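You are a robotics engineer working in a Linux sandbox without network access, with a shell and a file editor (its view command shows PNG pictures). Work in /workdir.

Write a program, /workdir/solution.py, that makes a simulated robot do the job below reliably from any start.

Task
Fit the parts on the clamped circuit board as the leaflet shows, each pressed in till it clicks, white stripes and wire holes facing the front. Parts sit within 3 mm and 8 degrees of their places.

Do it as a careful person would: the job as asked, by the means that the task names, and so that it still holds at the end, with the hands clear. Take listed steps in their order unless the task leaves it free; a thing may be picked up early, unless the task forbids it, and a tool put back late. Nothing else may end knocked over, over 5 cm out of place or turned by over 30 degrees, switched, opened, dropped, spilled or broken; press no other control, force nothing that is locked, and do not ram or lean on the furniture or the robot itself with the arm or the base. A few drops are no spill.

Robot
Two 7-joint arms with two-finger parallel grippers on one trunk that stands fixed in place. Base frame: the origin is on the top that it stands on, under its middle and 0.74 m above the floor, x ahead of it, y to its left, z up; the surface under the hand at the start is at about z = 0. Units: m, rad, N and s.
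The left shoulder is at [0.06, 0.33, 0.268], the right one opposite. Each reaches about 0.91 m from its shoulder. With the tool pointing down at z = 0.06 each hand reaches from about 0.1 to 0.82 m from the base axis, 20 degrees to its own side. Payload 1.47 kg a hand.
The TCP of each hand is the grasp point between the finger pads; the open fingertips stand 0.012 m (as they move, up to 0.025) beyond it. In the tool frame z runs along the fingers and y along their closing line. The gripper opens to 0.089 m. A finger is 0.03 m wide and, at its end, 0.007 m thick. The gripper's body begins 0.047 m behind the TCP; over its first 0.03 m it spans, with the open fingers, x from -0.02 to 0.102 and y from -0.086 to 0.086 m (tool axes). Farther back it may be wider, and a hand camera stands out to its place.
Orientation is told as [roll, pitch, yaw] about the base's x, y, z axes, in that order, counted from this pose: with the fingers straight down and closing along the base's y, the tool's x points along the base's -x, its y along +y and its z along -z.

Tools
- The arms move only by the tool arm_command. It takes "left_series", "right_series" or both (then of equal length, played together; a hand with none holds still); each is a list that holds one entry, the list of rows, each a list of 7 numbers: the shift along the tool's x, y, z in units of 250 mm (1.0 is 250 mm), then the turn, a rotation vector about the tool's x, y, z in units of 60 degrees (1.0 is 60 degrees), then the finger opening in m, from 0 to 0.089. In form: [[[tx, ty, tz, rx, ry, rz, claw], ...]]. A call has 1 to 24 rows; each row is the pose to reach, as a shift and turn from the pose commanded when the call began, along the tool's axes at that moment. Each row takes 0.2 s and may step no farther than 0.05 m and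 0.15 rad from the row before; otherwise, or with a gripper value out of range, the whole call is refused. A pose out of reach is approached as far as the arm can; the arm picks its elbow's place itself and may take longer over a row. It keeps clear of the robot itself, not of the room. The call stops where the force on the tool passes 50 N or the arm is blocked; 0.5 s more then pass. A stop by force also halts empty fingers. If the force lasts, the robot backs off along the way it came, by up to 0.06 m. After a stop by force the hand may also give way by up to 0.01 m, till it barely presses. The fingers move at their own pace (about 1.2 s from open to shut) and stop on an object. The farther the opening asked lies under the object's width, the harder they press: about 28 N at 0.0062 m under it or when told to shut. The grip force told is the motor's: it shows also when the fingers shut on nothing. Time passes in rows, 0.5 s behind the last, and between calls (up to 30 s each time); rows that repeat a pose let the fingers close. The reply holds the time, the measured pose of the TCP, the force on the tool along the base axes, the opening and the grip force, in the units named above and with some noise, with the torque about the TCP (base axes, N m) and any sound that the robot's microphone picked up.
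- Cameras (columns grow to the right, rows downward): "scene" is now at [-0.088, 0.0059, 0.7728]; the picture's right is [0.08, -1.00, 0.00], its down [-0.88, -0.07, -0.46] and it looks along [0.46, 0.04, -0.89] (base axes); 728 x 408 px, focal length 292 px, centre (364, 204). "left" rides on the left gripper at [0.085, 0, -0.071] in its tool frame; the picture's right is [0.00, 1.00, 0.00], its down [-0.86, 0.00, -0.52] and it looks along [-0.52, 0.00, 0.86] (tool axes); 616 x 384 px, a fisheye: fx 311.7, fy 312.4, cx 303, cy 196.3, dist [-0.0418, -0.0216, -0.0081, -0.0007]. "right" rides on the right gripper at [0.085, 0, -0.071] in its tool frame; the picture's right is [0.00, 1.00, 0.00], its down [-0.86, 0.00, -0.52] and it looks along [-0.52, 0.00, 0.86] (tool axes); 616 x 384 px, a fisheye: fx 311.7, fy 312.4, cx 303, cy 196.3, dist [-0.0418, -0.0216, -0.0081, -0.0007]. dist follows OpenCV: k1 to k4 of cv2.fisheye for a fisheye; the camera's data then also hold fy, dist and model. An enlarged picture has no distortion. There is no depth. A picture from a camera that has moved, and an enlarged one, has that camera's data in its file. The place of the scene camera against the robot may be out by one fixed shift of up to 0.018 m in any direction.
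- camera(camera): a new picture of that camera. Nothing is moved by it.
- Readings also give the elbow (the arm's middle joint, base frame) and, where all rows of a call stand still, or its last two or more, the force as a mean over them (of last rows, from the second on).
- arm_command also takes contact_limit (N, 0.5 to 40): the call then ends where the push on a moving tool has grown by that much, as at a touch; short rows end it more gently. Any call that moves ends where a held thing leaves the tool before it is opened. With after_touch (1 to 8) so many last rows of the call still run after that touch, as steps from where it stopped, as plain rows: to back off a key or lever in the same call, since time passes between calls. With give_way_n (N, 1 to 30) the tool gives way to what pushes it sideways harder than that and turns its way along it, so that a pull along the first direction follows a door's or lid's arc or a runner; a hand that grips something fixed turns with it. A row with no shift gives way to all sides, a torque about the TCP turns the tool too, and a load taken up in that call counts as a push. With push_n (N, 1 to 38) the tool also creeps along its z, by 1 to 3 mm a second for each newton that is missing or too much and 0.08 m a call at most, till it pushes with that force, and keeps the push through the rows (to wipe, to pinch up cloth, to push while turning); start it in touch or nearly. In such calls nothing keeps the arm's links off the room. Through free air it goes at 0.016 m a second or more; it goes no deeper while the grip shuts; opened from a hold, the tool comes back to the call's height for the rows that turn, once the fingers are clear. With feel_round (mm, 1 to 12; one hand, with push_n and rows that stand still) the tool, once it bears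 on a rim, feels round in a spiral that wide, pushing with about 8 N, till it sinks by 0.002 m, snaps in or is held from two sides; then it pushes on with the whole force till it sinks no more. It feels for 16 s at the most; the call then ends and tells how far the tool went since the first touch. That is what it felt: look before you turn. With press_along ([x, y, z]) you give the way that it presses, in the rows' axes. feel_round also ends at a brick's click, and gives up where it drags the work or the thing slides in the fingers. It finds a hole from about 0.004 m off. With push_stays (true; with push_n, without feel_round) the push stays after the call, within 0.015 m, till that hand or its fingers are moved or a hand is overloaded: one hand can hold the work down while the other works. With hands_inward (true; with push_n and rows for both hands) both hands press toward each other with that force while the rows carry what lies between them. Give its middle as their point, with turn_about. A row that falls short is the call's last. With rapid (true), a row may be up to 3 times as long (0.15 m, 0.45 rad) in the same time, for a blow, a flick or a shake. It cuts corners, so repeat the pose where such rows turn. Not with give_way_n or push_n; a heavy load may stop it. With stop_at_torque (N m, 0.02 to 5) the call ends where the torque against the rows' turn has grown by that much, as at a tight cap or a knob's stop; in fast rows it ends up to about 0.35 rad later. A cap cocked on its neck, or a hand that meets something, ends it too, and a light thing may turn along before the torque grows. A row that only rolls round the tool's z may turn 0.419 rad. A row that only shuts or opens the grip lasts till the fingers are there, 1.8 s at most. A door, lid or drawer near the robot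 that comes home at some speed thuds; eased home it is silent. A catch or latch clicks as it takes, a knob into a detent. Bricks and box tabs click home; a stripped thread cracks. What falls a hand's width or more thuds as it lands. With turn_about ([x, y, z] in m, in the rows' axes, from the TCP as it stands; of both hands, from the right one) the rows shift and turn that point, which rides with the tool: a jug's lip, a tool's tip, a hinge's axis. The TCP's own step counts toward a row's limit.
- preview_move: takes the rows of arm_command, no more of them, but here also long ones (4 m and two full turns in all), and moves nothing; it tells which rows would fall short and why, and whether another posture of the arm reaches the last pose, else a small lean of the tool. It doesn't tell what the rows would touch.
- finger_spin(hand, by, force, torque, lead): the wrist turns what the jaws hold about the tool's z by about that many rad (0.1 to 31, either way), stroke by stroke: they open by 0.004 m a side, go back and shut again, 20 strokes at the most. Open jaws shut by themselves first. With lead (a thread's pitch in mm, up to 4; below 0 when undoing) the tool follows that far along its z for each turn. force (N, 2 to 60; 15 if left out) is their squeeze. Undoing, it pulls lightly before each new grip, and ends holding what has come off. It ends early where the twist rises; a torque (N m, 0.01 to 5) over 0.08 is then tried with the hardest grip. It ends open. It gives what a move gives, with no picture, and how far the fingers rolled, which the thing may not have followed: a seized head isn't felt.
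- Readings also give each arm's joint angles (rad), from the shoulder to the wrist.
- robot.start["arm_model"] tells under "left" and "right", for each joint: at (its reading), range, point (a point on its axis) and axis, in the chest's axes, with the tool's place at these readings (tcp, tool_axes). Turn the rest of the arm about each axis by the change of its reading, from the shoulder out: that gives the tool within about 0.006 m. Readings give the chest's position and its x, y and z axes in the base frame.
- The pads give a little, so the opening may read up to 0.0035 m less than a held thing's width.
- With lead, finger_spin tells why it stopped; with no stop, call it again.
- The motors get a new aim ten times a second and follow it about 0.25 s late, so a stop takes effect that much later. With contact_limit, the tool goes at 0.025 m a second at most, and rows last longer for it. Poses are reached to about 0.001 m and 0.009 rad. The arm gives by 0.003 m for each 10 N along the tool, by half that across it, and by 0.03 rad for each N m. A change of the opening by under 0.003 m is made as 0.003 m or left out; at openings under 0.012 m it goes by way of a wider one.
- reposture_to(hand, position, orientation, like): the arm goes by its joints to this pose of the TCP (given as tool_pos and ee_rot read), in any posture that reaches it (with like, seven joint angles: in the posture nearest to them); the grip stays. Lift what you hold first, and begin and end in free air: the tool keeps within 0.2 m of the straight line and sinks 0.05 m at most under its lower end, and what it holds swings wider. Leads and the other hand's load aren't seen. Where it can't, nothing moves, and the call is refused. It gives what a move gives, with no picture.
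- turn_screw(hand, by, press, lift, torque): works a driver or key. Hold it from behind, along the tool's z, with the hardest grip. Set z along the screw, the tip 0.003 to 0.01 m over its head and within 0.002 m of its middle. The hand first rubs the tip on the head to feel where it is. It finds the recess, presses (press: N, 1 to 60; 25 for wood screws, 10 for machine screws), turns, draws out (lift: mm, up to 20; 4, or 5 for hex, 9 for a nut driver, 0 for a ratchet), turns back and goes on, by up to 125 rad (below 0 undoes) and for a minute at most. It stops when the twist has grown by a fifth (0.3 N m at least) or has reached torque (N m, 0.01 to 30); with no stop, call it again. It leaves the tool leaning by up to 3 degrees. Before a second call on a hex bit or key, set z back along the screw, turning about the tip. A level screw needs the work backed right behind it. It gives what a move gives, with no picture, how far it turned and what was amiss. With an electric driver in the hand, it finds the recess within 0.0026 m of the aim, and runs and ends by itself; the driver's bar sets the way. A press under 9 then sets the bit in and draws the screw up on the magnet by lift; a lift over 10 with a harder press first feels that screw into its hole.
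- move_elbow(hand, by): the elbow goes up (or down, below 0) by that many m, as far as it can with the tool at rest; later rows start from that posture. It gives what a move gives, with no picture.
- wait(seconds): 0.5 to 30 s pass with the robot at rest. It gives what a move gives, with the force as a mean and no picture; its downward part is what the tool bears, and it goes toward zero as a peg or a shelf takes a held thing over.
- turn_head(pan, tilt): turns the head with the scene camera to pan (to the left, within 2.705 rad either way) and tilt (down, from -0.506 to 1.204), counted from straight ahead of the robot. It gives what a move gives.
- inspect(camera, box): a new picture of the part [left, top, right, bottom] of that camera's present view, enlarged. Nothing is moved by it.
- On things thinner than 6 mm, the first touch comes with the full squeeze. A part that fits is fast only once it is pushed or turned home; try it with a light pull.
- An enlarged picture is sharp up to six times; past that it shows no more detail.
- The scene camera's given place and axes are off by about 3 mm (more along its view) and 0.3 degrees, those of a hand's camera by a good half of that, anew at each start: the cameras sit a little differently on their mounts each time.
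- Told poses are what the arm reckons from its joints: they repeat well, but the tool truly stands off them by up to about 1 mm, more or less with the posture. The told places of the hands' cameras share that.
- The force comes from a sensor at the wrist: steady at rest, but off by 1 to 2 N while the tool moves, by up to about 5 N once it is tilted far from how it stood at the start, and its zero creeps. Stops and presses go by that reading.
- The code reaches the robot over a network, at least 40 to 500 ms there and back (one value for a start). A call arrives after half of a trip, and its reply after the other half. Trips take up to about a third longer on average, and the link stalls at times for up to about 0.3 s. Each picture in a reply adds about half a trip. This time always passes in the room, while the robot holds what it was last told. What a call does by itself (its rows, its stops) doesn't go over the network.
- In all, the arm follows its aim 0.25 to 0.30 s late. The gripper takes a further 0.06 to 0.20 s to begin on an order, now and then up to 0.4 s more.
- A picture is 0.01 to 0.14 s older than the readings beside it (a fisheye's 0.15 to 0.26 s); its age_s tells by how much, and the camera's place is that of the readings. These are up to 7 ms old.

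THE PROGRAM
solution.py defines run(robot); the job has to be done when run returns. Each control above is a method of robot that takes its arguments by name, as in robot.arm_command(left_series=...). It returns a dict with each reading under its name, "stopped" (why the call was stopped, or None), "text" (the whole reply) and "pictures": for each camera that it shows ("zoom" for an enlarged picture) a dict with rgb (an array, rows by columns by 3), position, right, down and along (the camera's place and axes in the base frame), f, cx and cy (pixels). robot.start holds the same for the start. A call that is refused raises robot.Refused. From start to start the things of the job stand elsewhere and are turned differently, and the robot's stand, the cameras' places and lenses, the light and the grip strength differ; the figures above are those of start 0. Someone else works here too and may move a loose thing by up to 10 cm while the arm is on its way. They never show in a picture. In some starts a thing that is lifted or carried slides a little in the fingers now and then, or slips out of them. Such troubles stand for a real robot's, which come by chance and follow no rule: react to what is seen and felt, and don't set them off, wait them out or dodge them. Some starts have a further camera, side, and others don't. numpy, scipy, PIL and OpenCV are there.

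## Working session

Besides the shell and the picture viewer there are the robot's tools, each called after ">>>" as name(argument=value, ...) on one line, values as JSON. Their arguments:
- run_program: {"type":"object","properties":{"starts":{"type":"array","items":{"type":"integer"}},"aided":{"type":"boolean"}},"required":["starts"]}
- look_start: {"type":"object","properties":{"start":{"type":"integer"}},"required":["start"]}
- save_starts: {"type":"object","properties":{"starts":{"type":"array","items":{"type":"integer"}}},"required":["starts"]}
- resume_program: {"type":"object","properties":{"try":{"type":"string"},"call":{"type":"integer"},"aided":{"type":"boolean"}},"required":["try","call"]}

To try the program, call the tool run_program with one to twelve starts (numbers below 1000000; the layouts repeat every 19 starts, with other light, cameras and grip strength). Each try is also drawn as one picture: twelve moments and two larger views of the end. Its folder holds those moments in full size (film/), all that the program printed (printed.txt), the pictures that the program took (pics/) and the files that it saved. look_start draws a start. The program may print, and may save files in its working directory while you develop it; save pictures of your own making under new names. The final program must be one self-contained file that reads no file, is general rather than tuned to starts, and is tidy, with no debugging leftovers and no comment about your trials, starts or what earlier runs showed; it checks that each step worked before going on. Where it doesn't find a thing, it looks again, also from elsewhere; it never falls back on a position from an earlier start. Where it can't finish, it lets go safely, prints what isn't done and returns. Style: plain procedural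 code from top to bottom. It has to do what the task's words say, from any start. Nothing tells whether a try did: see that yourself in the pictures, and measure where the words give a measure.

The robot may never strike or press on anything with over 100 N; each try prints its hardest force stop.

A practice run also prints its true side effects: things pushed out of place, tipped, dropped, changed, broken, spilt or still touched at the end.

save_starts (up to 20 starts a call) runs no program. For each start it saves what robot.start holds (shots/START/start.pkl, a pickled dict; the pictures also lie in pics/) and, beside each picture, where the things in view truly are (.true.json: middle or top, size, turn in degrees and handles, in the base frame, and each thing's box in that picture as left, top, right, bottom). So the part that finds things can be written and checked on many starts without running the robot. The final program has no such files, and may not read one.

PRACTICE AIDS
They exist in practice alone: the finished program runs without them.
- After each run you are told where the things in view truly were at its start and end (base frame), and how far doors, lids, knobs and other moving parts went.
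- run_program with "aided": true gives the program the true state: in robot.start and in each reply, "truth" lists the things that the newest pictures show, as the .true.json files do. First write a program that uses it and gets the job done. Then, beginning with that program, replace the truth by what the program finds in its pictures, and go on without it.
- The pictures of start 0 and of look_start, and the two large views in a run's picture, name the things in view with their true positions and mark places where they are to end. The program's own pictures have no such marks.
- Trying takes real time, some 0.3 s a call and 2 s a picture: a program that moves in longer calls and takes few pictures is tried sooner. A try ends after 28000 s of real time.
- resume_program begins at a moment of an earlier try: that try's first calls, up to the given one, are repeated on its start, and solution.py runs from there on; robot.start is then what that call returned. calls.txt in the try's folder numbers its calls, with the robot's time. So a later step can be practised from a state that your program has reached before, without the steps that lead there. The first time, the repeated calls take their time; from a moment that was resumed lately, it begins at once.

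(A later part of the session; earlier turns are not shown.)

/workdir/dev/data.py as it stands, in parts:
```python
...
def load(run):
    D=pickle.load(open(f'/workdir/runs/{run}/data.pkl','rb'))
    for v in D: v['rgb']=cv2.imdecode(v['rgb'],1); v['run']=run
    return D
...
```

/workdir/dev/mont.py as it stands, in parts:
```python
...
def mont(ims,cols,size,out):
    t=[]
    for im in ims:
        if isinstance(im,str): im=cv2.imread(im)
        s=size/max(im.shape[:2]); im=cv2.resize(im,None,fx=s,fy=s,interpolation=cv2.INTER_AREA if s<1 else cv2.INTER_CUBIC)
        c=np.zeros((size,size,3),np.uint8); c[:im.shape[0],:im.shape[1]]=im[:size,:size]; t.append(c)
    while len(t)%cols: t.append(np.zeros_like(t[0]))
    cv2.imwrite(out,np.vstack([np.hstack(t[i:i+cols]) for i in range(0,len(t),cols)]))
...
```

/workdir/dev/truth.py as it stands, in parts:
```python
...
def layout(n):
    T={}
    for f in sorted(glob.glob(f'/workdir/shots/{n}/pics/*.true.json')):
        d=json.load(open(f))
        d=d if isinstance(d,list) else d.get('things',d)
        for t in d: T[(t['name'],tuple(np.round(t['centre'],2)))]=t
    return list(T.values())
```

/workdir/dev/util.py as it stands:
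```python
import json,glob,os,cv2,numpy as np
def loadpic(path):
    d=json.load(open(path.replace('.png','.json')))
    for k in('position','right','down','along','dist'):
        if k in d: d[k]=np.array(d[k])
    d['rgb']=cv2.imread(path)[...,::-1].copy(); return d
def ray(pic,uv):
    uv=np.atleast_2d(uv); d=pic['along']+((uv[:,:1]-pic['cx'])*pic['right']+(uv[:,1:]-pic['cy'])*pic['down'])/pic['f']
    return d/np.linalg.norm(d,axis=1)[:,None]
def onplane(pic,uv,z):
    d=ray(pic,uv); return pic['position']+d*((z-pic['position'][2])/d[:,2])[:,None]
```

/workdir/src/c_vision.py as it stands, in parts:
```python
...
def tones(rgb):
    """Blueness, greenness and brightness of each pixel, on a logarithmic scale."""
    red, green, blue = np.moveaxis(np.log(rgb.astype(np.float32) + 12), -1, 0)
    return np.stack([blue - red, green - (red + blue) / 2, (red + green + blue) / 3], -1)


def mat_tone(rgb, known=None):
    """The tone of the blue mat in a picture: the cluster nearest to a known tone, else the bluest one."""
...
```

```bash
cd /workdir; cat src/d_arms.py src/e_move.py
```

```text
# ---------------------------------------------------------------- arm model

OPEN = 0.089
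CAMERA_AT = np.array([0.085, 0.0, -0.071])
CAMERA_AXES = axes_from(np.array([0.0, 1.0, 0.0]), [-0.519, 0.0, 0.855])
PARK = np.array([-1.45, -0.45, 0.0, 2.5, 0.0, 1.1, -1.0])
SEEDS = np.array([[swing, 0.0, 0.0, 2.2, 0.0, 1.0, roll] for swing in (-0.4, 1.0) for roll in (-2.4, 0.0, 2.4)]
                 + [[0.5 - lean, -0.5, lean, 2.4, 0.5 * lean, 1.2, roll] for lean in (-1, 1) for roll in (-2.6, 2.6)])


def finger_reach(width):
    """How far the fingertips stand beyond the TCP; they swing on 55 mm links."""
    return np.sqrt(0.055 ** 2 - (width / 2 - 0.009) ** 2) - 0.030


def read_arm(start, hand):
    model = start["arm_model"][hand]
    chest = np.array(start["chest position"]), np.array(start["chest axes"]).T
    axes = unit(np.array(model["axis"]) @ chest[1].T)
    cross = np.cross(np.eye(3), axes[:, None])
    tool_axes = Rotation.from_matrix(np.array(model["tool_axes"]).T).as_matrix()
    return {"at": np.array(model["at"]), "range": np.array(model["range"]).T, "points": place(chest, model["point"]),
            "axes": axes, "cross": cross, "tool": compose(chest, (np.array(model["tcp"]), tool_axes))}


def forward(arm, joints):
    """Tool positions, tool axes, joint points and joint axes for rows of joint angles."""
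    change = np.atleast_2d(joints) - arm["at"]
    rotation, shift = np.eye(3)[None], np.zeros((len(change), 3))
    points, axes = np.zeros((2, len(change), 7, 3))
    for j, cross in enumerate(arm["cross"]):
        points[:, j] = rotation @ arm["points"][j] + shift
        axes[:, j] = rotation @ arm["axes"][j]
        angle = change[:, j, None, None]
        rotation = rotation @ (np.eye(3) + np.sin(angle) * cross + (1 - np.cos(angle)) * (cross @ cross))
        shift = points[:, j] - rotation @ arm["points"][j]
    return rotation @ arm["tool"][0] + shift, rotation @ arm["tool"][1], points, axes


def inverse(arm, pose, joints, easing=35):
    """Joint angles for a pose from each row of seeds, and which of them reach it."""
    joints = np.array(np.atleast_2d(joints), float)
    low, high = arm["range"]
    for step in range(easing + 12):
        position, rotation, points, axes = forward(arm, joints)
        error = np.hstack([pose[0] - position, 0.3 * turn_between(rotation, pose[1])])
        motion = np.concatenate([np.cross(axes, position[:, None] - points), 0.3 * axes], 2)
        jacobian = motion.transpose(0, 2, 1)
        ease = np.zeros_like(joints)
        if step < easing:
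            ease = np.maximum(0, low + 0.5 - joints) - np.maximum(0, joints - high + 0.5)
            ease -= joints * [0, 0, 0.15, 0, 0.03, 0, 0]
        rest = error[..., None] - jacobian @ ease[..., None]
        change = ease + (motion @ np.linalg.solve(jacobian @ motion + 1e-4 * np.eye(6), rest))[..., 0]
        change *= np.minimum(1, 0.4 / (np.abs(change).max(1, keepdims=True) + 1e-9))
        joints = np.clip(joints + change, low, high)
    return joints, np.linalg.norm(error, axis=1) < 0.5 * MM


def joint_room(arm, joints):
    return np.minimum(joints - arm["range"][0], arm["range"][1] - joints).min(-1)


def hand_balls(width):
    """Rows of (x, y, z, radius) in the tool frame that cover the hand."""
    tip, half = finger_reach(width), width / 2
    balls = [(0.091, 0, -0.081, 0.022), (0.062, 0, -0.104, 0.014), (-0.038, 0, -0.098, 0.022),
             (0, 0, -0.13, 0.047), (0, 0, -0.175, 0.047), (0, 0, -0.22, 0.052), (0, 0, -0.265, 0.05)]
    for side in (1, -1):
        balls += [(0, side * 0.022, -0.067, 0.028), (0, side * 0.018, -0.1, 0.036),
                  (0, side * (half + 0.012), tip - 0.048, 0.015), (0, side * (0.8 * half + 0.034), tip - 0.075, 0.016)]
        balls += [(x, side * (half + 0.005), tip - z, 0.009) for x in (-0.009, 0.009) for z in (0.007, 0.025)]
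    return np.array(balls)


def body_balls(cell, hand, joints):
    """Middles and radii of the balls that cover an arm, its hand and what it holds."""
    position, rotation, points, _ = forward(cell["arm"][hand], joints)
    balls = hand_balls(cell["width"][hand])
    if cell["holds"][hand]:
        balls = np.vstack([balls, (0, 0, 0.026, 0.024)])
    shoulder, elbow, wrist = points[:, 1], points[:, 3], points[:, 5]
    links = [shoulder + (points[:, 2] - shoulder) * k for k in (0, 0.35, 0.7)]
    links += [elbow + (wrist - elbow) * k for k in (0, 0.3, 0.55, 0.8, 1)]
    middles = np.concatenate([np.stack(links, 1), position[:, None] + balls[:, :3] @ rotation.transpose(0, 2, 1)], 1)
    return middles, np.concatenate([[0.11, 0.085, 0.07, 0.1, 0.075, 0.06, 0.07, 0.075], balls[:, 3]])


def trunk_balls(cell):
    """Rows of (x, y, z, radius) that cover the two arm columns and the camera mast."""
    balls = [(-0.02 - 0.06 * z, 0, z, 0.05) for z in np.arange(0, 0.85, 0.05)]
    for hand in HANDS:
        x, y, _ = cell["arm"][hand]["points"][0]
        balls += [(x, y, z, 0.058) for z in np.arange(0.03, 0.25, 0.04)] + [(x, y, -0.005, 0.068)]
    return np.array(balls)


def clearance(cell, hand, joints, boxes, other_joints=None):
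    """Least gap of an arm to the table, the boxes and the rest of the robot, for each posture."""
    middles, radii = body_balls(cell, hand, joints)
    gap = (np.minimum(box_distance(middles[:, 3:], boxes), middles[:, 3:, 2]) - radii[3:]).min(1)
    if other_joints is None:
        other_joints = joints_of(cell, OTHER[hand])
    others, other_radii = body_balls(cell, OTHER[hand], other_joints)
    trunk = trunk_balls(cell)
    others, other_radii = np.vstack([others[0], trunk[:, :3]]), np.concatenate([other_radii, trunk[:, 3]])
    apart = np.linalg.norm(middles[:, 7:, None] - others, axis=-1) - radii[7:, None] - other_radii
    apart[:, 0, -len(trunk):] += 0.06
    links = np.linalg.norm(middles[:, 3:7, None] - others[:-len(trunk)], axis=-1)
    links -= radii[3:7, None] + other_radii[:-len(trunk)]
    return np.minimum(gap, np.minimum(apart.min((1, 2)), links.min((1, 2))))


def joints_of(cell, hand):
    return np.array(cell["reading"][hand + "_joint angles"])


def tool_pose(cell, hand):
    reading = cell["reading"]
    rotation = Rotation.from_euler("xyz", reading[hand + "_ee_rot"]).as_matrix() @ TOOL_DOWN
    return np.array(reading[hand + "_tool_pos"]), rotation


def find_posture(cell, hand, poses, boxes, other_joints=None, gap=0.008):
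    """The best free posture for the first pose from which the arm can go on to the others.

    Returns (cost, joint angles), or None.
    """
    arm = cell["arm"][hand]
    now = joints_of(cell, hand)
    joints, good = inverse(arm, poses[0], np.vstack([SEEDS, now]))
    joints = joints[good]
    if not len(joints):
        return None
    room, following = joint_room(arm, joints), joints
    good = clearance(cell, hand, joints, boxes, other_joints) > gap
    for pose in poses[1:]:
        following, reached = inverse(arm, pose, following, easing=0)
        room = np.minimum(room, joint_room(arm, following))
        good &= reached & (clearance(cell, hand, following, cell["furniture"], other_joints) > -0.004)
    stretch = np.maximum(0, 1.0 - following[:, 3])
    cost = (6 * np.maximum(0, 0.3 - room) + 0.4 * np.abs(joints[:, 2]) + 0.2 * np.abs(joints[:, 4]) + stretch
            + 0.06 * np.abs(joints - now).max(1))
    cost[~good | (room < 0.06) | (stretch > 0.4)] = np.inf
    best = np.argmin(cost)
    return (cost[best], joints[best]) if np.isfinite(cost[best]) else None


# ---------------------------------------------------------------- moving and looking

def note(cell, reply):
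    cell["reading"] = reply
    return reply


def obstacles(cell):
    """Boxes for all that is known to stand on the table."""
    return cell["furniture"] + [thing_box(thing) for thing in cell["loose"] + cell["fitted"]]


def slide(cell, hand, pose, step=0.04, **options):
    """Take the tool along a straight line to a pose."""
    position, rotation = tool_pose(cell, hand)
    shift = rotation.T @ (pose[0] - position)
    twist = rotation.T @ turn_between(rotation, pose[1])
    count = int(np.clip(np.ceil(max(np.linalg.norm(shift) / step, np.linalg.norm(twist) / 0.14)), 1, 24))
    whole = np.concatenate([shift / 0.25, twist / (np.pi / 3)])
    rows = [(whole * k / count).tolist() + [cell["asked"][hand]] for k in range(1, count + 1)]
    return note(cell, cell["robot"].arm_command(**{hand + "_series": [rows]}, **options))


def set_fingers(cell, hand, opening):
    """Drive the fingers to an opening and return the width at which they come to rest."""
    cell["asked"][hand] = float(opening)
    rows = [[0.0] * 6 + [float(opening)]]
    cell["width"][hand] = note(cell, cell["robot"].arm_command(**{hand + "_series": [rows]}))[hand + "_width"]
    return cell["width"][hand]


def path_gap(cell, hand, first, last, boxes):
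    """How much clearer than it must be the straight joint path between two postures is."""
    share = np.linspace(0, 1, 6 + int(14 * np.abs(last - first).max()))[:, None]
    joints = first + share * (last - first)
    gaps = clearance(cell, hand, joints, boxes)
    tcp = forward(cell["arm"][hand], joints)[0]
    gone = np.concatenate([[0], np.cumsum(np.linalg.norm(np.diff(tcp, axis=0), axis=1))])
    needed = np.minimum(0.015, np.minimum(gaps[0] + 0.1 * gone, gaps[-1] + 0.1 * (gone[-1] - gone)) - 0.003)
    line = unit(tcp[-1] - tcp[0])
    astray = np.linalg.norm(tcp - tcp[0] - np.outer((tcp - tcp[0]) @ line, line), axis=1).max()
    return min((gaps - needed).min(), 0.17 - astray, tcp[:, 2].min() + 0.04 - min(tcp[0, 2], tcp[-1, 2]))


def plan_path(cell, hand, goal):
    """Postures that lead from the present one to the goal through free air, or None."""
    arm, now, boxes = cell["arm"][hand], joints_of(cell, hand), obstacles(cell)
    if path_gap(cell, hand, now, goal, boxes) > 0:
        return [goal]
    ways = []
    for rise, inward in ((0.05, 0), (0.1, 0), (0.05, 0.07), (0.16, 0.05), (0.1, 0.14), (0.1, -0.06)):
        for shares in ((0.5,), (0.25, 0.75), (0, 1), (0, 0.5, 1)):
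            ways.append((rise, inward, shares))
    for rise, inward, shares in sorted(ways, key=lambda way: way[0] + abs(way[1]) + 0.04 * len(way[2])):
        joints = now + np.array(shares)[:, None] * (goal - now)
        position, rotation, _, _ = forward(arm, joints)
        ends = forward(arm, np.vstack([now, goal]))[0]
        position[:, 2] = np.maximum(position[:, 2], np.interp(shares, (0, 1), ends[:, 2])) + rise
        position += inward * unit([0.25, 0.3 * SIDE[hand], 0] - position * [1, 1, 0])
        joints, reached = inverse(arm, (position, rotation), joints, easing=0)
        stops = [now, *joints, goal]
        if (reached.all() and joint_room(arm, joints).min() > 0.02
                and all(path_gap(cell, hand, a, b, boxes) > 0 for a, b in zip(stops, stops[1:]))):
            return stops[1:]
    return None


def swing(cell, hand, joints, pose=None, splits=2):
    """One move by the joints; a move that the robot refuses is tried in halves."""
    if pose is None:
        position, rotation, _, _ = forward(cell["arm"][hand], joints)
        pose = position[0], rotation[0]
    angles = Rotation.from_matrix(pose[1] @ TOOL_DOWN).as_euler("xyz")
    try:
        reply = cell["robot"].reposture_to(hand=hand, position=pose[0].tolist(), orientation=angles.tolist(),
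                                           like=joints.tolist())
    except cell["robot"].Refused as e:
        debug("refused", hand, joints_of(cell, hand), joints, e)
        halfway = (joints_of(cell, hand) + joints) / 2
        return splits > 0 and swing(cell, hand, halfway, None, splits - 1) and swing(cell, hand, joints, pose, splits - 1)
    note(cell, reply)
    debug("swing", hand, pose[0], joints, reply["time_s"], reply["stopped"])
    return np.linalg.norm(tool_pose(cell, hand)[0] - pose[0]) < 0.01


def travel(cell, hand, joints, pose=None):
    """Bring an arm to a posture, sending the other arm aside if it bars the way."""
    path = plan_path(cell, hand, joints)
    if path is None and not is_parked(cell, OTHER[hand]) and joints is not PARK and park(cell, OTHER[hand]):
        path = plan_path(cell, hand, joints)
    if path is None:
        debug("no path", hand, joints_of(cell, hand), joints)
        return False
    return all(swing(cell, hand, stop) for stop in path[:-1]) and swing(cell, hand, joints, pose)


def is_parked(cell, hand):
    return np.abs(joints_of(cell, hand) - PARK)[[1, 3]].max() < 0.3 and joints_of(cell, hand)[0] < -1.0


def park(cell, hand):
    """Swing an arm out to its own side, clear of the work and of the scene camera's view."""
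    return is_parked(cell, hand) or travel(cell, hand, PARK)


def go_to(cell, hand, poses, gap=0.008):
    """Travel to the first pose, in a posture from which the others can be reached."""
    found = find_posture(cell, hand, poses, obstacles(cell), gap=gap)
    if found is None:
        found = find_posture(cell, hand, poses, obstacles(cell), PARK, gap)
        if found is None or not park(cell, OTHER[hand]):
            return False
    return travel(cell, hand, found[1], poses[0])


def aim_pose(point, heading, lean, distance):
    """Tool pose with its x axis toward a heading, leaning so far, whose camera looks at a point."""
    rotation = turn(UP * heading) @ turn([0, -lean, 0]) @ np.diag([1.0, -1.0, -1.0])
    return point - rotation @ (CAMERA_AT + distance * CAMERA_AXES[:, 2]), rotation


def as_view(cell, camera, picture):
    """A picture with its camera's pose, corrected by what calibration found."""
    axes = np.stack([picture["right"], picture["down"], picture["along"]], 1)
    axes = Rotation.from_matrix(axes).as_matrix()
    return {"rgb": picture["rgb"], "at": np.array(picture["position"]) + axes @ cell["mount"][camera], "axes": axes,
            "f": picture["f"], "centre": np.array([picture["cx"], picture["cy"]]), "camera": camera}


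def look(cell, hand, point, radius):
    """An enlarged picture from a hand's camera of what lies within a radius of a point."""
    lens = cell["lens"][hand]
    tool = tool_pose(cell, hand)
    ray = (place(invert(tool), point) - CAMERA_AT) @ CAMERA_AXES
    off_axis = np.arctan2(np.hypot(ray[0], ray[1]), ray[2])
    middle = np.array([lens["cx"], lens["cy"]]) + lens["f"] * off_axis * unit(ray[:2])
    size = np.array(lens["rgb"].shape[1::-1])
    half = np.clip(lens["f"] * np.arctan(radius / np.linalg.norm(ray)), 52, size[1] / 2 - 1)
    middle = np.clip(middle, half, size - half)
    area = np.concatenate([middle - half, middle + half]).round().astype(int).tolist()
    view = as_view(cell, hand, cell["robot"].inspect(camera=hand, box=area)["pictures"]["zoom"])
    view.update(tool=tool, width=cell["width"][hand])
    return view
```

```bash
cd /workdir; cat dev/lib.py dev/data.py dev/cal.py dev/fing.py dev/collect.py dev/fit2.py dev/truth.py dev/mont.py; ls runs shots 2>/dev/null | head -60
```

```text
import sys,time,pickle,glob
sys.path.insert(0,'/workdir/dev')
for _f in sorted(glob.glob('/workdir/src/[a-e]*.py')): exec(compile(open(_f).read(),_f,'exec'))
from data import *
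from mont import mont
np.set_printoptions(precision=3,suppress=True,linewidth=200)
def debug(*a,**k): pass
def kind_of(t): return t['name'].replace('power ','')
def overlay(v,model,pose,crop=None,zoom=1,text=None,col=(0,255,0)):
    im=np.clip((v['rgb'][...,::-1]/255.)**0.8*255,0,255).astype(np.uint8)
    im=cv2.resize(im,None,fx=zoom,fy=zoom,interpolation=cv2.INTER_CUBIC)
    p,d,w=visible_edges(model,place(invert(pose),v['at']))
    for q in project(v,place(pose,p)): cv2.circle(im,tuple((((q+.5)*zoom-.5)*16).astype(int).tolist()),16,col,-1,cv2.LINE_AA,4)
    if crop:
        c=project(v,place(pose,model['middle']))*zoom; h=int(crop*MM*v['f']/np.linalg.norm(pose[0]-v['at'])*zoom)
        im=cv2.getRectSubPix(im,(2*h,2*h),(float(round(c[0])),float(round(c[1]))))
    if text: cv2.putText(im,text,(4,int(im.shape[0]*.09)),0,im.shape[0]/400,(0,255,255),max(1,im.shape[0]//200))
    return im
def groups(runs=None):
    G={}
    for r in runs or RUNS:
        for v in load(r):
            if v['tag']=='part': G.setdefault((r,v['truth']['name'],tuple(v['truth']['centre'])),[]).append(v)
    return list(G.values())
from util import loadpic
def picview(path):
    p=loadpic(path); v=as_view({'mount':{'x':np.zeros(3)}},'x',p); v['path']=path; return v
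import pickle,glob,cv2,numpy as np
def load(run):
    D=pickle.load(open(f'/workdir/runs/{run}/data.pkl','rb'))
    for v in D: v['rgb']=cv2.imdecode(v['rgb'],1); v['run']=run
    return D
RUNS=sorted(p.split('/')[-2] for p in glob.glob('/workdir/runs/009_*/data.pkl'))
from lib import *
out={}
for r in RUNS:
    D=load(r); N={t['name']:t for t in D[0]['truth']}
    B=np.mean([np.array(N[k]['centre'])+[0.01,o,0] for k,o in(('left kitting block',-0.28),('right kitting block',0.28)) if k in N],0); B[2]=0.024
    b0=(B,turn(UP*-np.pi/2)); obs=[]
    for v in D:
        if v['tag']!='board': continue
        t=time.time(); h,p=find_rings(v,b0,HOLES,60,np.radians(np.arange(-3,3.1,.5))); b,n=fit_board(v,b0,h,p,0)
        h,p=find_rings(v,b,HOLES,3); b,n=fit_board(v,b,h,p,0); obs.append((v,h,p))
        if '-v' in sys.argv: print(r,v['camera'],b[0]*1e3,np.degrees(turn_between(b0[1],b[1])[2]).round(2),len(h),n,round(time.time()-t,2))
    def res(x):
        bb=(np.array([x[0],x[1],24])*MM,turn(UP*x[2]/100)@b0[1]); R=[]
        for i,(v,h,p) in enumerate(obs):
            k=3+6*(v['camera']=='right'); w=dict(v,at=v['at']+(v['tool'][1]@x[k:k+3]+x[15+3*i:18+3*i])*MM,axes=turn(v['tool'][1]@x[k+3:k+6]/100)@v['axes'])
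            R.append(((project(w,place(bb,h))-p)/0.3).ravel())
        return np.concatenate(R+[x[3:6]/2,x[9:12]/2,x[6:9]/.3,x[12:15]/.3,x[15:]/0.3])
    x0=np.zeros(15+3*len(obs)); x0[:2]=b[0][:2]/MM
    f=least_squares(res,x0,loss='soft_l1'); x=f.x
    print(r,x[:3].round(2),'L',x[3:6].round(2),(x[6:9]*.573).round(2),'R',x[9:12].round(2),(x[12:15]*.573).round(2),'arm',np.abs(x[15:]).max().round(2),'rms',(np.sqrt(np.mean(f.fun**2))*.3).round(2),[len(o[1]) for o in obs])
    out[r]=dict(board=(np.array([x[0],x[1],24])*MM,turn(UP*x[2]/100)@b0[1]),left=(x[3:6]*MM,x[6:9]/100),right=(x[9:12]*MM,x[12:15]/100))
pickle.dump(out,open('/workdir/dev/cal.pkl','wb'))
from lib import *
C=pickle.load(open('/workdir/dev/cal.pkl','rb'))
def fingers(w,p):
    tip=finger_reach(w)/MM; S=[]
    for side in(1,-1):
        for hw,end,y0,y1,r,L in((p[0],p[1],0,2,p[5],38),(p[2],p[3],2,p[4],p[6],39)):
            pts=[(sx*(hw-r+r*np.sin(a)),side*(w/2/MM+p[7]+y),z+sz*(r*np.cos(a)-r)) for sx in(1,-1) for y in(y0,y1) for a in np.radians([0,30,60,90]) for z,sz in((tip+end,1),(tip-L,-1))]
            S.append(('black',np.array(pts)))
    m=build_model(S); m['edges']=m['edges'][(m['edges'][:,2]>(tip-25)*MM)&~((m['edges'][:,0]>0)&(np.abs(m['edges'][:,1])>(w/2+5*MM))&(m['edges'][:,2]<(tip-8)*MM))]
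    return m
V=[]
for r in RUNS:
    for v in load(r):
        if v['tag']=='fingers':
            d,a=C[r][v['camera']]; v['d']=d; v['axes']=turn(v['tool'][1]@a)@v['axes']; V.append(v)
H=np.diag([0,0,0,1e3,1e3,1e3])
def ev(p,show=False):
    m=fingers(0.089,p); tot=0; E=[]; ims=[]
    for v in V:
        pose=refine(m,v.get('pose') or shifted(v['tool'],-v['tool'][1]@v['d']),[v],(1.5,.7) if 'pose' not in v else (.5,),H); v['pose']=pose
        e=visible_edges(m,place(invert(pose),v['at'])); s=find_edges(v,pose,e,.3*MM)[3]; tot+=(s*e[2]).sum()/e[2].sum()
        E.append((v['tool'][1].T@(v['tool'][0]-pose[0])-v['d'])/MM)
        if show: ims.append(overlay(v,m,pose,zoom=2)[600:1100,100:1150])
    E=np.array(E)
    if show: print(E.mean(0),E.std(0)); print(E[:8]); cv2.imwrite('/workdir/pics/m.png',np.vstack(ims[4:7:2]))
    return tot/len(V)-0.01*(E.mean(0)**2).sum()
p=np.array([14.,-1,15,0,7,3,3,0]); best=ev(p); best=ev(p)
for st in(.6,.6,.3,.3,.15):
    for i in range(7):
        for s in(st,-st):
            q=p.copy(); q[i]+=s; e=ev(q)
            if e>best: best,p=e,q; break
    print(p,best)
ev(p,True)

import pickle
np.set_printoptions(precision=3,suppress=True,linewidth=200)
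def debug(*a):
    if a[0]!='swing' or a[-1]: print(*a)
def thing_box(t): return t
def run(robot):
    s=robot.start
    cell=dict(robot=robot,arm={h:read_arm(s,h) for h in HANDS},reading=s,width={h:0.089 for h in HANDS},asked={h:0.089 for h in HANDS},holds={h:None for h in HANDS},furniture=[],loose=[],fitted=[],
       mount={c:np.zeros(3) for c in('left','right','scene')},lens=s['pictures'])
    data=[]
    def keep(tag,v,**k):
        v=dict(v,tag=tag,**k); v['rgb']=cv2.imencode('.png',v['rgb'])[1]; data.append(v)
    cell['furniture']=[box((np.zeros(3),np.eye(3)),(520,-400,0),(800,400,270))]
    for h in HANDS:
        if not park(cell,h): print('NOPARK',h)
    r=note(cell,robot.turn_head(pan=0.0,tilt=1.1))
    r=robot.camera(camera='scene'); T=r['truth']; keep('wide',as_view(cell,'scene',r['pictures']['scene']),truth=T,q=[joints_of(cell,h) for h in HANDS])
    T=list(T)
    def merge(new):
        for t in new:
            if not any(t['name']==u['name'] and np.linalg.norm(np.subtract(t['centre'],u['centre']))<0.01 for u in T): T.append(t)
    merge(s['truth'])
    for x in(180,354):
        for y in(125,215):
            r=robot.inspect(camera='scene',box=[x,y,x+194,y+109]); merge(r.get('truth',[]))
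            keep('survey',as_view(cell,'scene',r['pictures']['zoom']))
    cell['furniture']=[box((np.zeros(3),np.eye(3)),(450,-400,0),(800,400,270)),box((np.zeros(3),np.eye(3)),(-1000,-1000,-100),(1000,1000,130))]
    for h in HANDS:
        for x,y,head in((0.2,0.55,0.0),(0.48,0.45,np.pi),(0.3,0.1,np.pi)):
            P=np.array([x,y*SIDE[h],0])
            for d in (0,0.6,-0.6,1.2,-1.2):
                p=aim_pose(P,head+d,0.35,0.42)
                if go_to(cell,h,[p]):
                    keep('handsurvey',look(cell,h,P,0.4),q=[joints_of(cell,k) for k in HANDS],d=d); break
            else: print('NOSURVEY',h,x,y)
        park(cell,h)
    N={t['name']:t for t in T}; cell['furniture']=[]
    for t in T:
        if t['name'] in('leaflet','board carton','emptied bin'):
            c=np.array(t['centre']); R=turn(UP*np.radians(t['yaw'])); h=np.array(t['size'])/2
            if t['name']=='leaflet':
                cell['furniture'].append(box((c*[1,1,0]-R[:,1]*h[1],R@turn([-0.47,0,0])),(-215,-5,0),(215,150,305)))
            else: cell['furniture'].append((c,R,h+0.005))
    K=[np.array(N[k]['centre'])+[0.01,o,0] for k,o in(('left kitting block',-0.28),('right kitting block',0.28)) if k in N]
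    B=np.mean(K,0); B[2]=0.024
    data[0]['truth']=T
    for y in(-0.5,0.52): cell['furniture'].append(box((B*[1,1,0]+[0.33,y,0],np.eye(3)),(-90,-120,0),(90,120,125)))
    cell['furniture'].append(box((np.zeros(3),np.eye(3)),(-1000,-1000,-100),(1000,1000,45)))
    for h in HANDS:
        for head,lean in((np.pi,0.2),(SIDE[h]*-np.pi/2,0.1)):
            p=aim_pose(B,head,lean,0.24)
            if go_to(cell,h,[p]):
                keep('board',look(cell,h,B,0.13))
                keep('fingers',look(cell,h,place(tool_pose(cell,h),[0,0,-0.005]),0.07))
        for t in T:
            P=np.array(t['centre'])
            if t['size'][0]>0.05 or (P[1]>0)!=(h=='left'): continue
            if cell['width'][h]>0.05: set_fingers(cell,h,0.04)
            n=0
            out=np.arctan2(P[1]-0.33*SIDE[h],P[0]-0.06)
            for d in(-1.9*SIDE[h],0,1.9*SIDE[h],-2.6*SIDE[h],2.6*SIDE[h]):
                R=turn(UP*(out+d))@np.diag([1.,-1,-1]); p=(np.array([P[0],P[1],0.105])+0.012*R[:,0],R)
                f=find_posture(cell,h,[p],obstacles(cell))
                if f is not None and travel(cell,h,f[1],p):
                    keep('part',look(cell,h,P,0.042),truth=t); n+=1
                if n==2: break
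            if n<2: print('FEW',t,n)
        park(cell,h)
    pickle.dump(data,open('data.pkl','wb'))
from lib import *
C=pickle.load(open('/workdir/dev/cal.pkl','rb'))
FAM={'mains terminal':0,'ring choke':0,'film capacitor':1,'transformer':1,'output capacitor':2}
nv=int(sys.argv[1]); part=int(sys.argv[2]); out=[]; ims=[]
mats={(r,c):np.median([mat_tone(v['rgb']) for v in load(r) if v['tag']=='handsurvey' and v['camera']==c],0) for r in RUNS for c in HANDS}
n=-1
for g in groups():
    if len(g)<2: continue
    n+=1
    if n%2!=part: continue
    t=g[0]['truth']; k=kind_of(t); P=np.array(t['centre'])+np.random.default_rng(n).uniform(-5,5,3)*MM*[1,1,0]; P[2]=0.012
    for v in g:
        d,a=C[v['run']][v['camera']]; v['at']=v['at']+v['tool'][1]@d; v['axes']=turn(v['tool'][1]@a)@v['axes']; v['mat']=mat_tone(v['rgb'],mats[v['run'],v['camera']])
    g=g[:nv]; t0=time.time()
    f=locate([a for a in SHAPES if FAM.get(a,3)==FAM.get(k,3)],g,P); p=f['pose']; m=MODELS[f['kind']]
    d=(place(p,m['middle'])-t['centre'])/MM; dt=np.degrees(np.arccos(p[1][2,2]))-t.get('tilt',0); dy=(np.degrees(np.arctan2(p[1][1,0],p[1][0,0]))-t['yaw']+180)%360-180
    if k in('ring choke','film capacitor'): dy=(dy+90)%180-90
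    if abs(p[1][2,0])>0.9: dy=0
    other=max([v[0] for a,v in f['fits'].items() if a!=f['kind']]+[-99])/nv
    bad=f['kind']!=k or np.abs(d).max()>(4 if nv>1 else 6) or abs(dt)>5 or abs(dy)>8
    out.append((k,f['score'],f['shown'],other,np.abs(d).max()))
    if bad or f['score']<other+20 or f['score']<45: print(n,g[0]['run'][9:],k,'->',f['kind'] if f['kind']!=k else '',round(f['score']),round(f['shown'],2),'other',round(other),d.round(1),round(dt),round(dy),'BAD' if bad else '',round(time.time()-t0,1))
    for v in g: [v.pop(a) for a in list(v) if not isinstance(a,str) or a=='paints']
    if bad: ims+=[overlay(v,m,p,crop=35,text=str(n)) for v in g]
for k in SHAPES: a=np.array([o[1:] for o in out if o[0]==k]); print(k,len(a),*((a.min(0).round(2),a.max(0).round(2)) if len(a) else ()))
if ims: mont(ims[:12],6,300,f'/workdir/pics/bad{part}.png')
import json,glob,numpy as np
def layout(n):
    T={}
    for f in sorted(glob.glob(f'/workdir/shots/{n}/pics/*.true.json')):
        d=json.load(open(f))
        d=d if isinstance(d,list) else d.get('things',d)
        for t in d: T[(t['name'],tuple(np.round(t['centre'],2)))]=t
    return list(T.values())
import sys,cv2,numpy as np,glob
def mont(ims,cols,size,out):
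    t=[]
    for im in ims:
        if isinstance(im,str): im=cv2.imread(im)
        s=size/max(im.shape[:2]); im=cv2.resize(im,None,fx=s,fy=s,interpolation=cv2.INTER_AREA if s<1 else cv2.INTER_CUBIC)
        c=np.zeros((size,size,3),np.uint8); c[:im.shape[0],:im.shape[1]]=im[:size,:size]; t.append(c)
    while len(t)%cols: t.append(np.zeros_like(t[0]))
    cv2.imwrite(out,np.vstack([np.hstack(t[i:i+cols]) for i in range(0,len(t),cols)]))
if __name__=='__main__':
    mont(sys.argv[4:],int(sys.argv[2]),int(sys.argv[3]),sys.argv[1])
runs:
002_start6
003_start0
004_start0
005_start0
006_start0
007_start0
008_start1
008_start5
008_start8
009_start11
009_start14
009_start16
009_start5
009_start6
009_start7
009_start8
009_start9

shots:
0
1
10
11
12
13
14
15
16
17
18
2
3
4
5
6
7
8
9
```

```bash
cd /workdir; export OMP_NUM_THREADS=1 OPENBLAS_NUM_THREADS=1; cat > dev/t1.py <<'E'
from lib import *
D=load('009_start6')
ims=[v['rgb'][...,::-1].copy() for v in D if v['tag'] in('wide','handsurvey')]+[v['rgb'][...,::-1].copy() for v in D if v['tag']=='survey'][:2]
print([(v['tag'],v['rgb'].shape,round(v['f'])) for v in D if v['tag'] in('wide','handsurvey','survey')])
mont(ims,3,620,'pics/m.png')
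for t in D[0]['truth']: print(t)
E
cd dev && python t1.py | head -30; cd ..; ls pics/m.png dev/pics 2>&1
```

```text
[('wide', (408, 728, 3), 331), ('survey', (408, 728, 3), 1239), ('survey', (408, 728, 3), 1239), ('survey', (408, 728, 3), 1239), ('survey', (408, 728, 3), 1239), ('handsurvey', (616, 616, 3), 330), ('handsurvey', (616, 616, 3), 330), ('handsurvey', (616, 616, 3), 330), ('handsurvey', (616, 616, 3), 330), ('handsurvey', (616, 616, 3), 330), ('handsurvey', (616, 616, 3), 330)]
{'name': 'mains terminal', 'centre': [0.458, 0.03, 0.007], 'size': [0.026, 0.014, 0.023], 'yaw': 93.0, 'tilt': 90, 'foot_top_z': [0.0, 0.014]}
{'name': 'film capacitor', 'centre': [0.45, -0.398, 0.006], 'size': [0.026, 0.012, 0.026], 'yaw': -106.0, 'tilt': 90, 'foot_top_z': [0.0, 0.012]}
{'name': 'ring choke', 'centre': [0.391, 0.4, 0.015], 'size': [0.028, 0.02, 0.034], 'yaw': -65.0, 'tilt': 82, 'foot_top_z': [-0.001, 0.031]}
{'name': 'dimming module', 'centre': [0.28, -0.145, 0.016], 'size': [0.022, 0.015, 0.024], 'yaw': 73.0, 'tilt': 90, 'foot_top_z': [0.008, 0.023]}
{'name': 'bulk capacitor', 'centre': [0.553, 0.156, 0.011], 'size': [0.022, 0.022, 0.041], 'yaw': 91.0, 'tilt': 90, 'foot_top_z': [0.0, 0.022]}
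{'name': 'bulk capacitor', 'centre': [0.406, 0.119, 0.017], 'size': [0.022, 0.022, 0.041], 'yaw': 3.0, 'tilt': 111, 'foot_top_z': [0.0, 0.035]}
{'name': 'power transformer', 'centre': [0.471, -0.295, 0.017], 'size': [0.038, 0.032, 0.035], 'yaw': 55.0, 'tilt': 0, 'foot_top_z': [0.0, 0.035]}
{'name': 'transistor cooler', 'centre': [0.431, 0.2, 0.008], 'size': [0.034, 0.016, 0.036], 'yaw': 78.0, 'tilt': 90, 'foot_top_z': [0.0, 0.016]}
{'name': 'output capacitor', 'centre': [0.237, -0.386, 0.008], 'size': [0.016, 0.016, 0.031], 'yaw': -28.0, 'tilt': 90, 'foot_top_z': [0.0, 0.016]}
{'name': 'output capacitor', 'centre': [0.201, -0.248, 0.008], 'size': [0.016, 0.016, 0.031], 'yaw': -122.0, 'tilt': 90, 'foot_top_z': [0.0, 0.016]}
{'name': 'output terminal', 'centre': [0.188, -0.039, 0.007], 'size': [0.018, 0.014, 0.023], 'yaw': -146.0, 'tilt': 90, 'foot_top_z': [0.0, 0.014]}
{'name': 'right kitting block', 'centre': [0.32, -0.267, 0.006], 'size': [0.15, 0.2, 0.012], 'yaw': -87.0, 'tilt': 0, 'foot_top_z': [0.0, 0.012]}
{'name': 'leaflet', 'centre': [0.613, -0.095, 0.133], 'size': [0.42, 0.193, 0.265], 'yaw': -91.0, 'tilt': 0, 'foot_top_z': [0.0, 0.265]}
{'name': 'left kitting block', 'centre': [0.298, 0.316, 0.006], 'size': [0.15, 0.2, 0.012], 'yaw': -91.0, 'tilt': 0, 'foot_top_z': [0.0, 0.012]}
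ls: cannot access 'dev/pics': No such file or directory
pics/m.png
```

```bash
cd /workdir; export OMP_NUM_THREADS=1 OPENBLAS_NUM_THREADS=1; python dev/t1.py >/dev/null; ls -la pics/m.png
```

```text
-rw-r--r-- 1 agent agent 3553463 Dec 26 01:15 pics/m.png
```

View /workdir/pics/m.png

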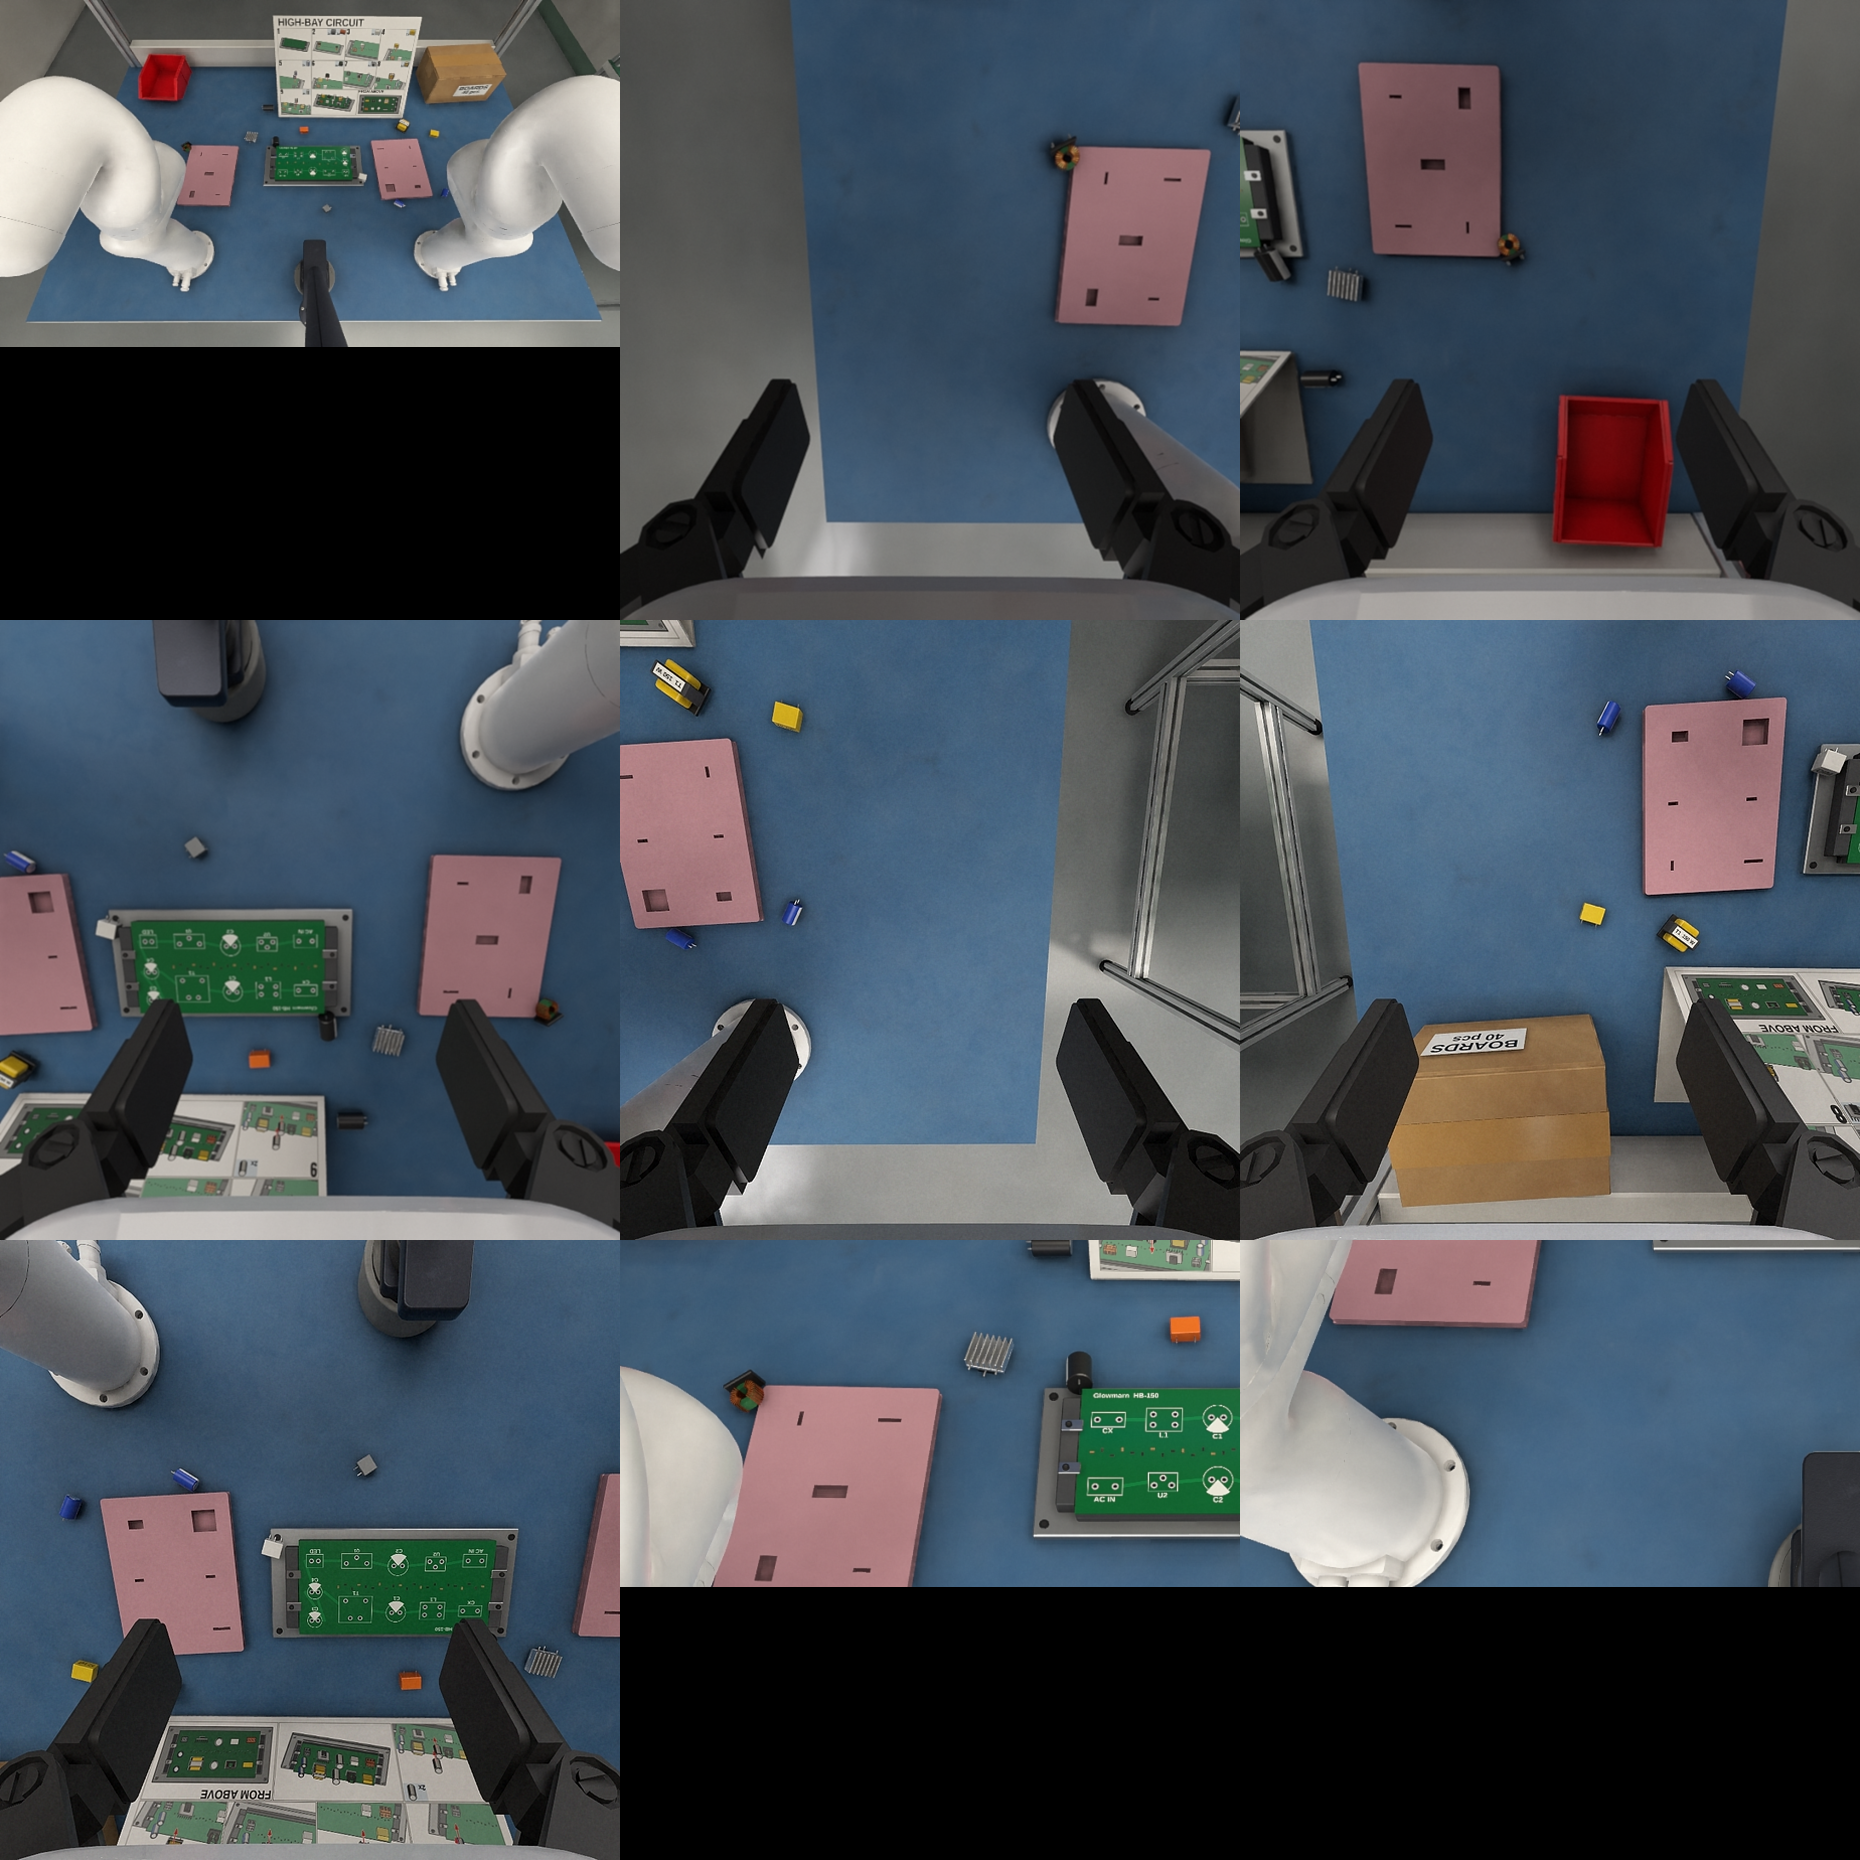

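```bash
cd /workdir; export OMP_NUM_THREADS=1 OPENBLAS_NUM_THREADS=1; cat > dev/t1.py <<'E'
from lib import *
from truth import layout
for n in range(19):
    T=layout(n); P=np.array([t['centre'] for t in T if t['size'][0]<0.05]); d=np.linalg.norm(P[:,None,:2]-P[None,:,:2],axis=2)+np.eye(len(P))
    print(n,len(P),d.min().round(3),[(t['name'][-6:],t['centre'][:2],t['yaw']) for t in T if t['size'][0]>0.05 and 'block' not in t['name']])
D=load('009_start6'); v=D[0]; m=mat_tone(v['rgb']); print(m)
T=tones(v['rgb'])-m
for name,(x,y) in dict(bin=(190,85),bin2=(190,112),carton=(545,75),carton2=(525,108),leaf=(460,26),leafb=(400,135),rail=(280,60),pink=(250,200),arm=(100,150)).items(): print(name,T[y,x])
E
python dev/t1.py; grep -h -i "heard\|snap" runs/00[3-7]*/printed.txt | head -5 | cut -c1-400; head -5 runs/009_start6/calls.txt | cut -c1-250; ls runs/009_start6; python - <<'E'
import pickle,numpy as np
s=pickle.load(open('/workdir/shots/0/start.pkl','rb')); print(s.keys()); print(np.array(s['arm_model']['left']['range']).T)
E
```

```text
0 11 0.055 [('eaflet', [0.656, -0.072], -85.0)]
1 11 0.07 [('eaflet', [0.613, 0.046], -88.0)]
2 11 0.064 [('eaflet', [0.674, -0.112], -100.0)]
3 11 0.04 [('eaflet', [0.548, 0.0], -86.0), ('carton', [0.61, -0.55], -86.0)]
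4 10 0.058 [('eaflet', [0.675, 0.153], -95.0), ('carton', [0.71, -0.35], -86.0), ('ed bin', [0.705, 0.67], -93.0)]
5 11 0.057 [('ed bin', [0.605, 0.62], -93.0), ('eaflet', [0.556, 0.166], -92.0)]
6 11 0.085 [('eaflet', [0.613, -0.095], -91.0)]
7 11 0.061 [('carton', [0.71, -0.55], -86.0), ('eaflet', [0.656, -0.018], -87.0)]
8 11 0.047 [('eaflet', [0.62, -0.074], -89.0), ('ed bin', [0.705, 0.47], -93.0)]
9 11 0.045 [('eaflet', [0.638, 0.005], -91.0)]
10 11 0.072 [('eaflet', [0.613, 0.04], -103.0)]
11 11 0.046 [('eaflet', [0.627, -0.091], -87.0)]
12 11 0.063 [('eaflet', [0.665, 0.154], -89.0)]
13 11 0.06 [('carton', [0.66, -0.45], -86.0), ('eaflet', [0.609, 0.114], -91.0)]
14 11 0.061 [('eaflet', [0.617, -0.144], -93.0), ('carton', [0.71, -0.65], -86.0)]
15 11 0.053 [('eaflet', [0.639, -0.014], -89.0), ('carton', [0.71, -0.45], -86.0)]
16 11 0.064 [('eaflet', [0.606, -0.021], -82.0)]
17 11 0.041 [('eaflet', [0.628, 0.096], -91.0)]
18 11 0.062 [('eaflet', [0.649, -0.008], -88.0)]
[0.519 0.049 4.603]
bin [-2.294 -1.159 -1.09 ]
bin2 [-2.349 -1.177 -0.806]
carton [-1.321  0.079  0.209]
carton2 [-1.098  0.021  0.187]
leaf [-0.605 -0.034  0.748]
leafb [-0.615 -0.037  0.641]
rail [-0.597 -0.042  0.435]
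pink [-0.798 -0.203  0.36 ]
arm [-0.598 -0.035  0.839]
heard: snap ['stopped', 'text', 'time_s', 'chest position', 'chest axes', 'head pan, tilt', 'heard', 'truth', 'pictures']
1 2.1 s reposture_to
2 4.9 s reposture_to
3 8.5 s reposture_to
4 9.8 s turn_head
5 9.9 s camera
calls.txt
data.pkl
film
film.png
pics
printed.txt
solution.py
dict_keys(['stopped', 'text', 'time_s', 'left_tool_pos', 'left_ee_rot', 'left_contact_force', 'left_moment', 'left_width', 'left_grasp_force', 'left_joint angles', 'left_elbow', 'right_tool_pos', 'right_ee_rot', 'right_contact_force', 'right_moment', 'right_width', 'right_grasp_force', 'right_joint angles', 'right_elbow', 'chest position', 'chest axes', 'head pan, tilt', 'pictures', 'arm_model'])
[[-3.05433 -2.02458 -3.05433 -0.05236 -3.05433 -1.65806 -3.05433]
 [ 3.05433  2.05949  3.05433  3.15905  3.05433  3.10669  3.05433]]
```

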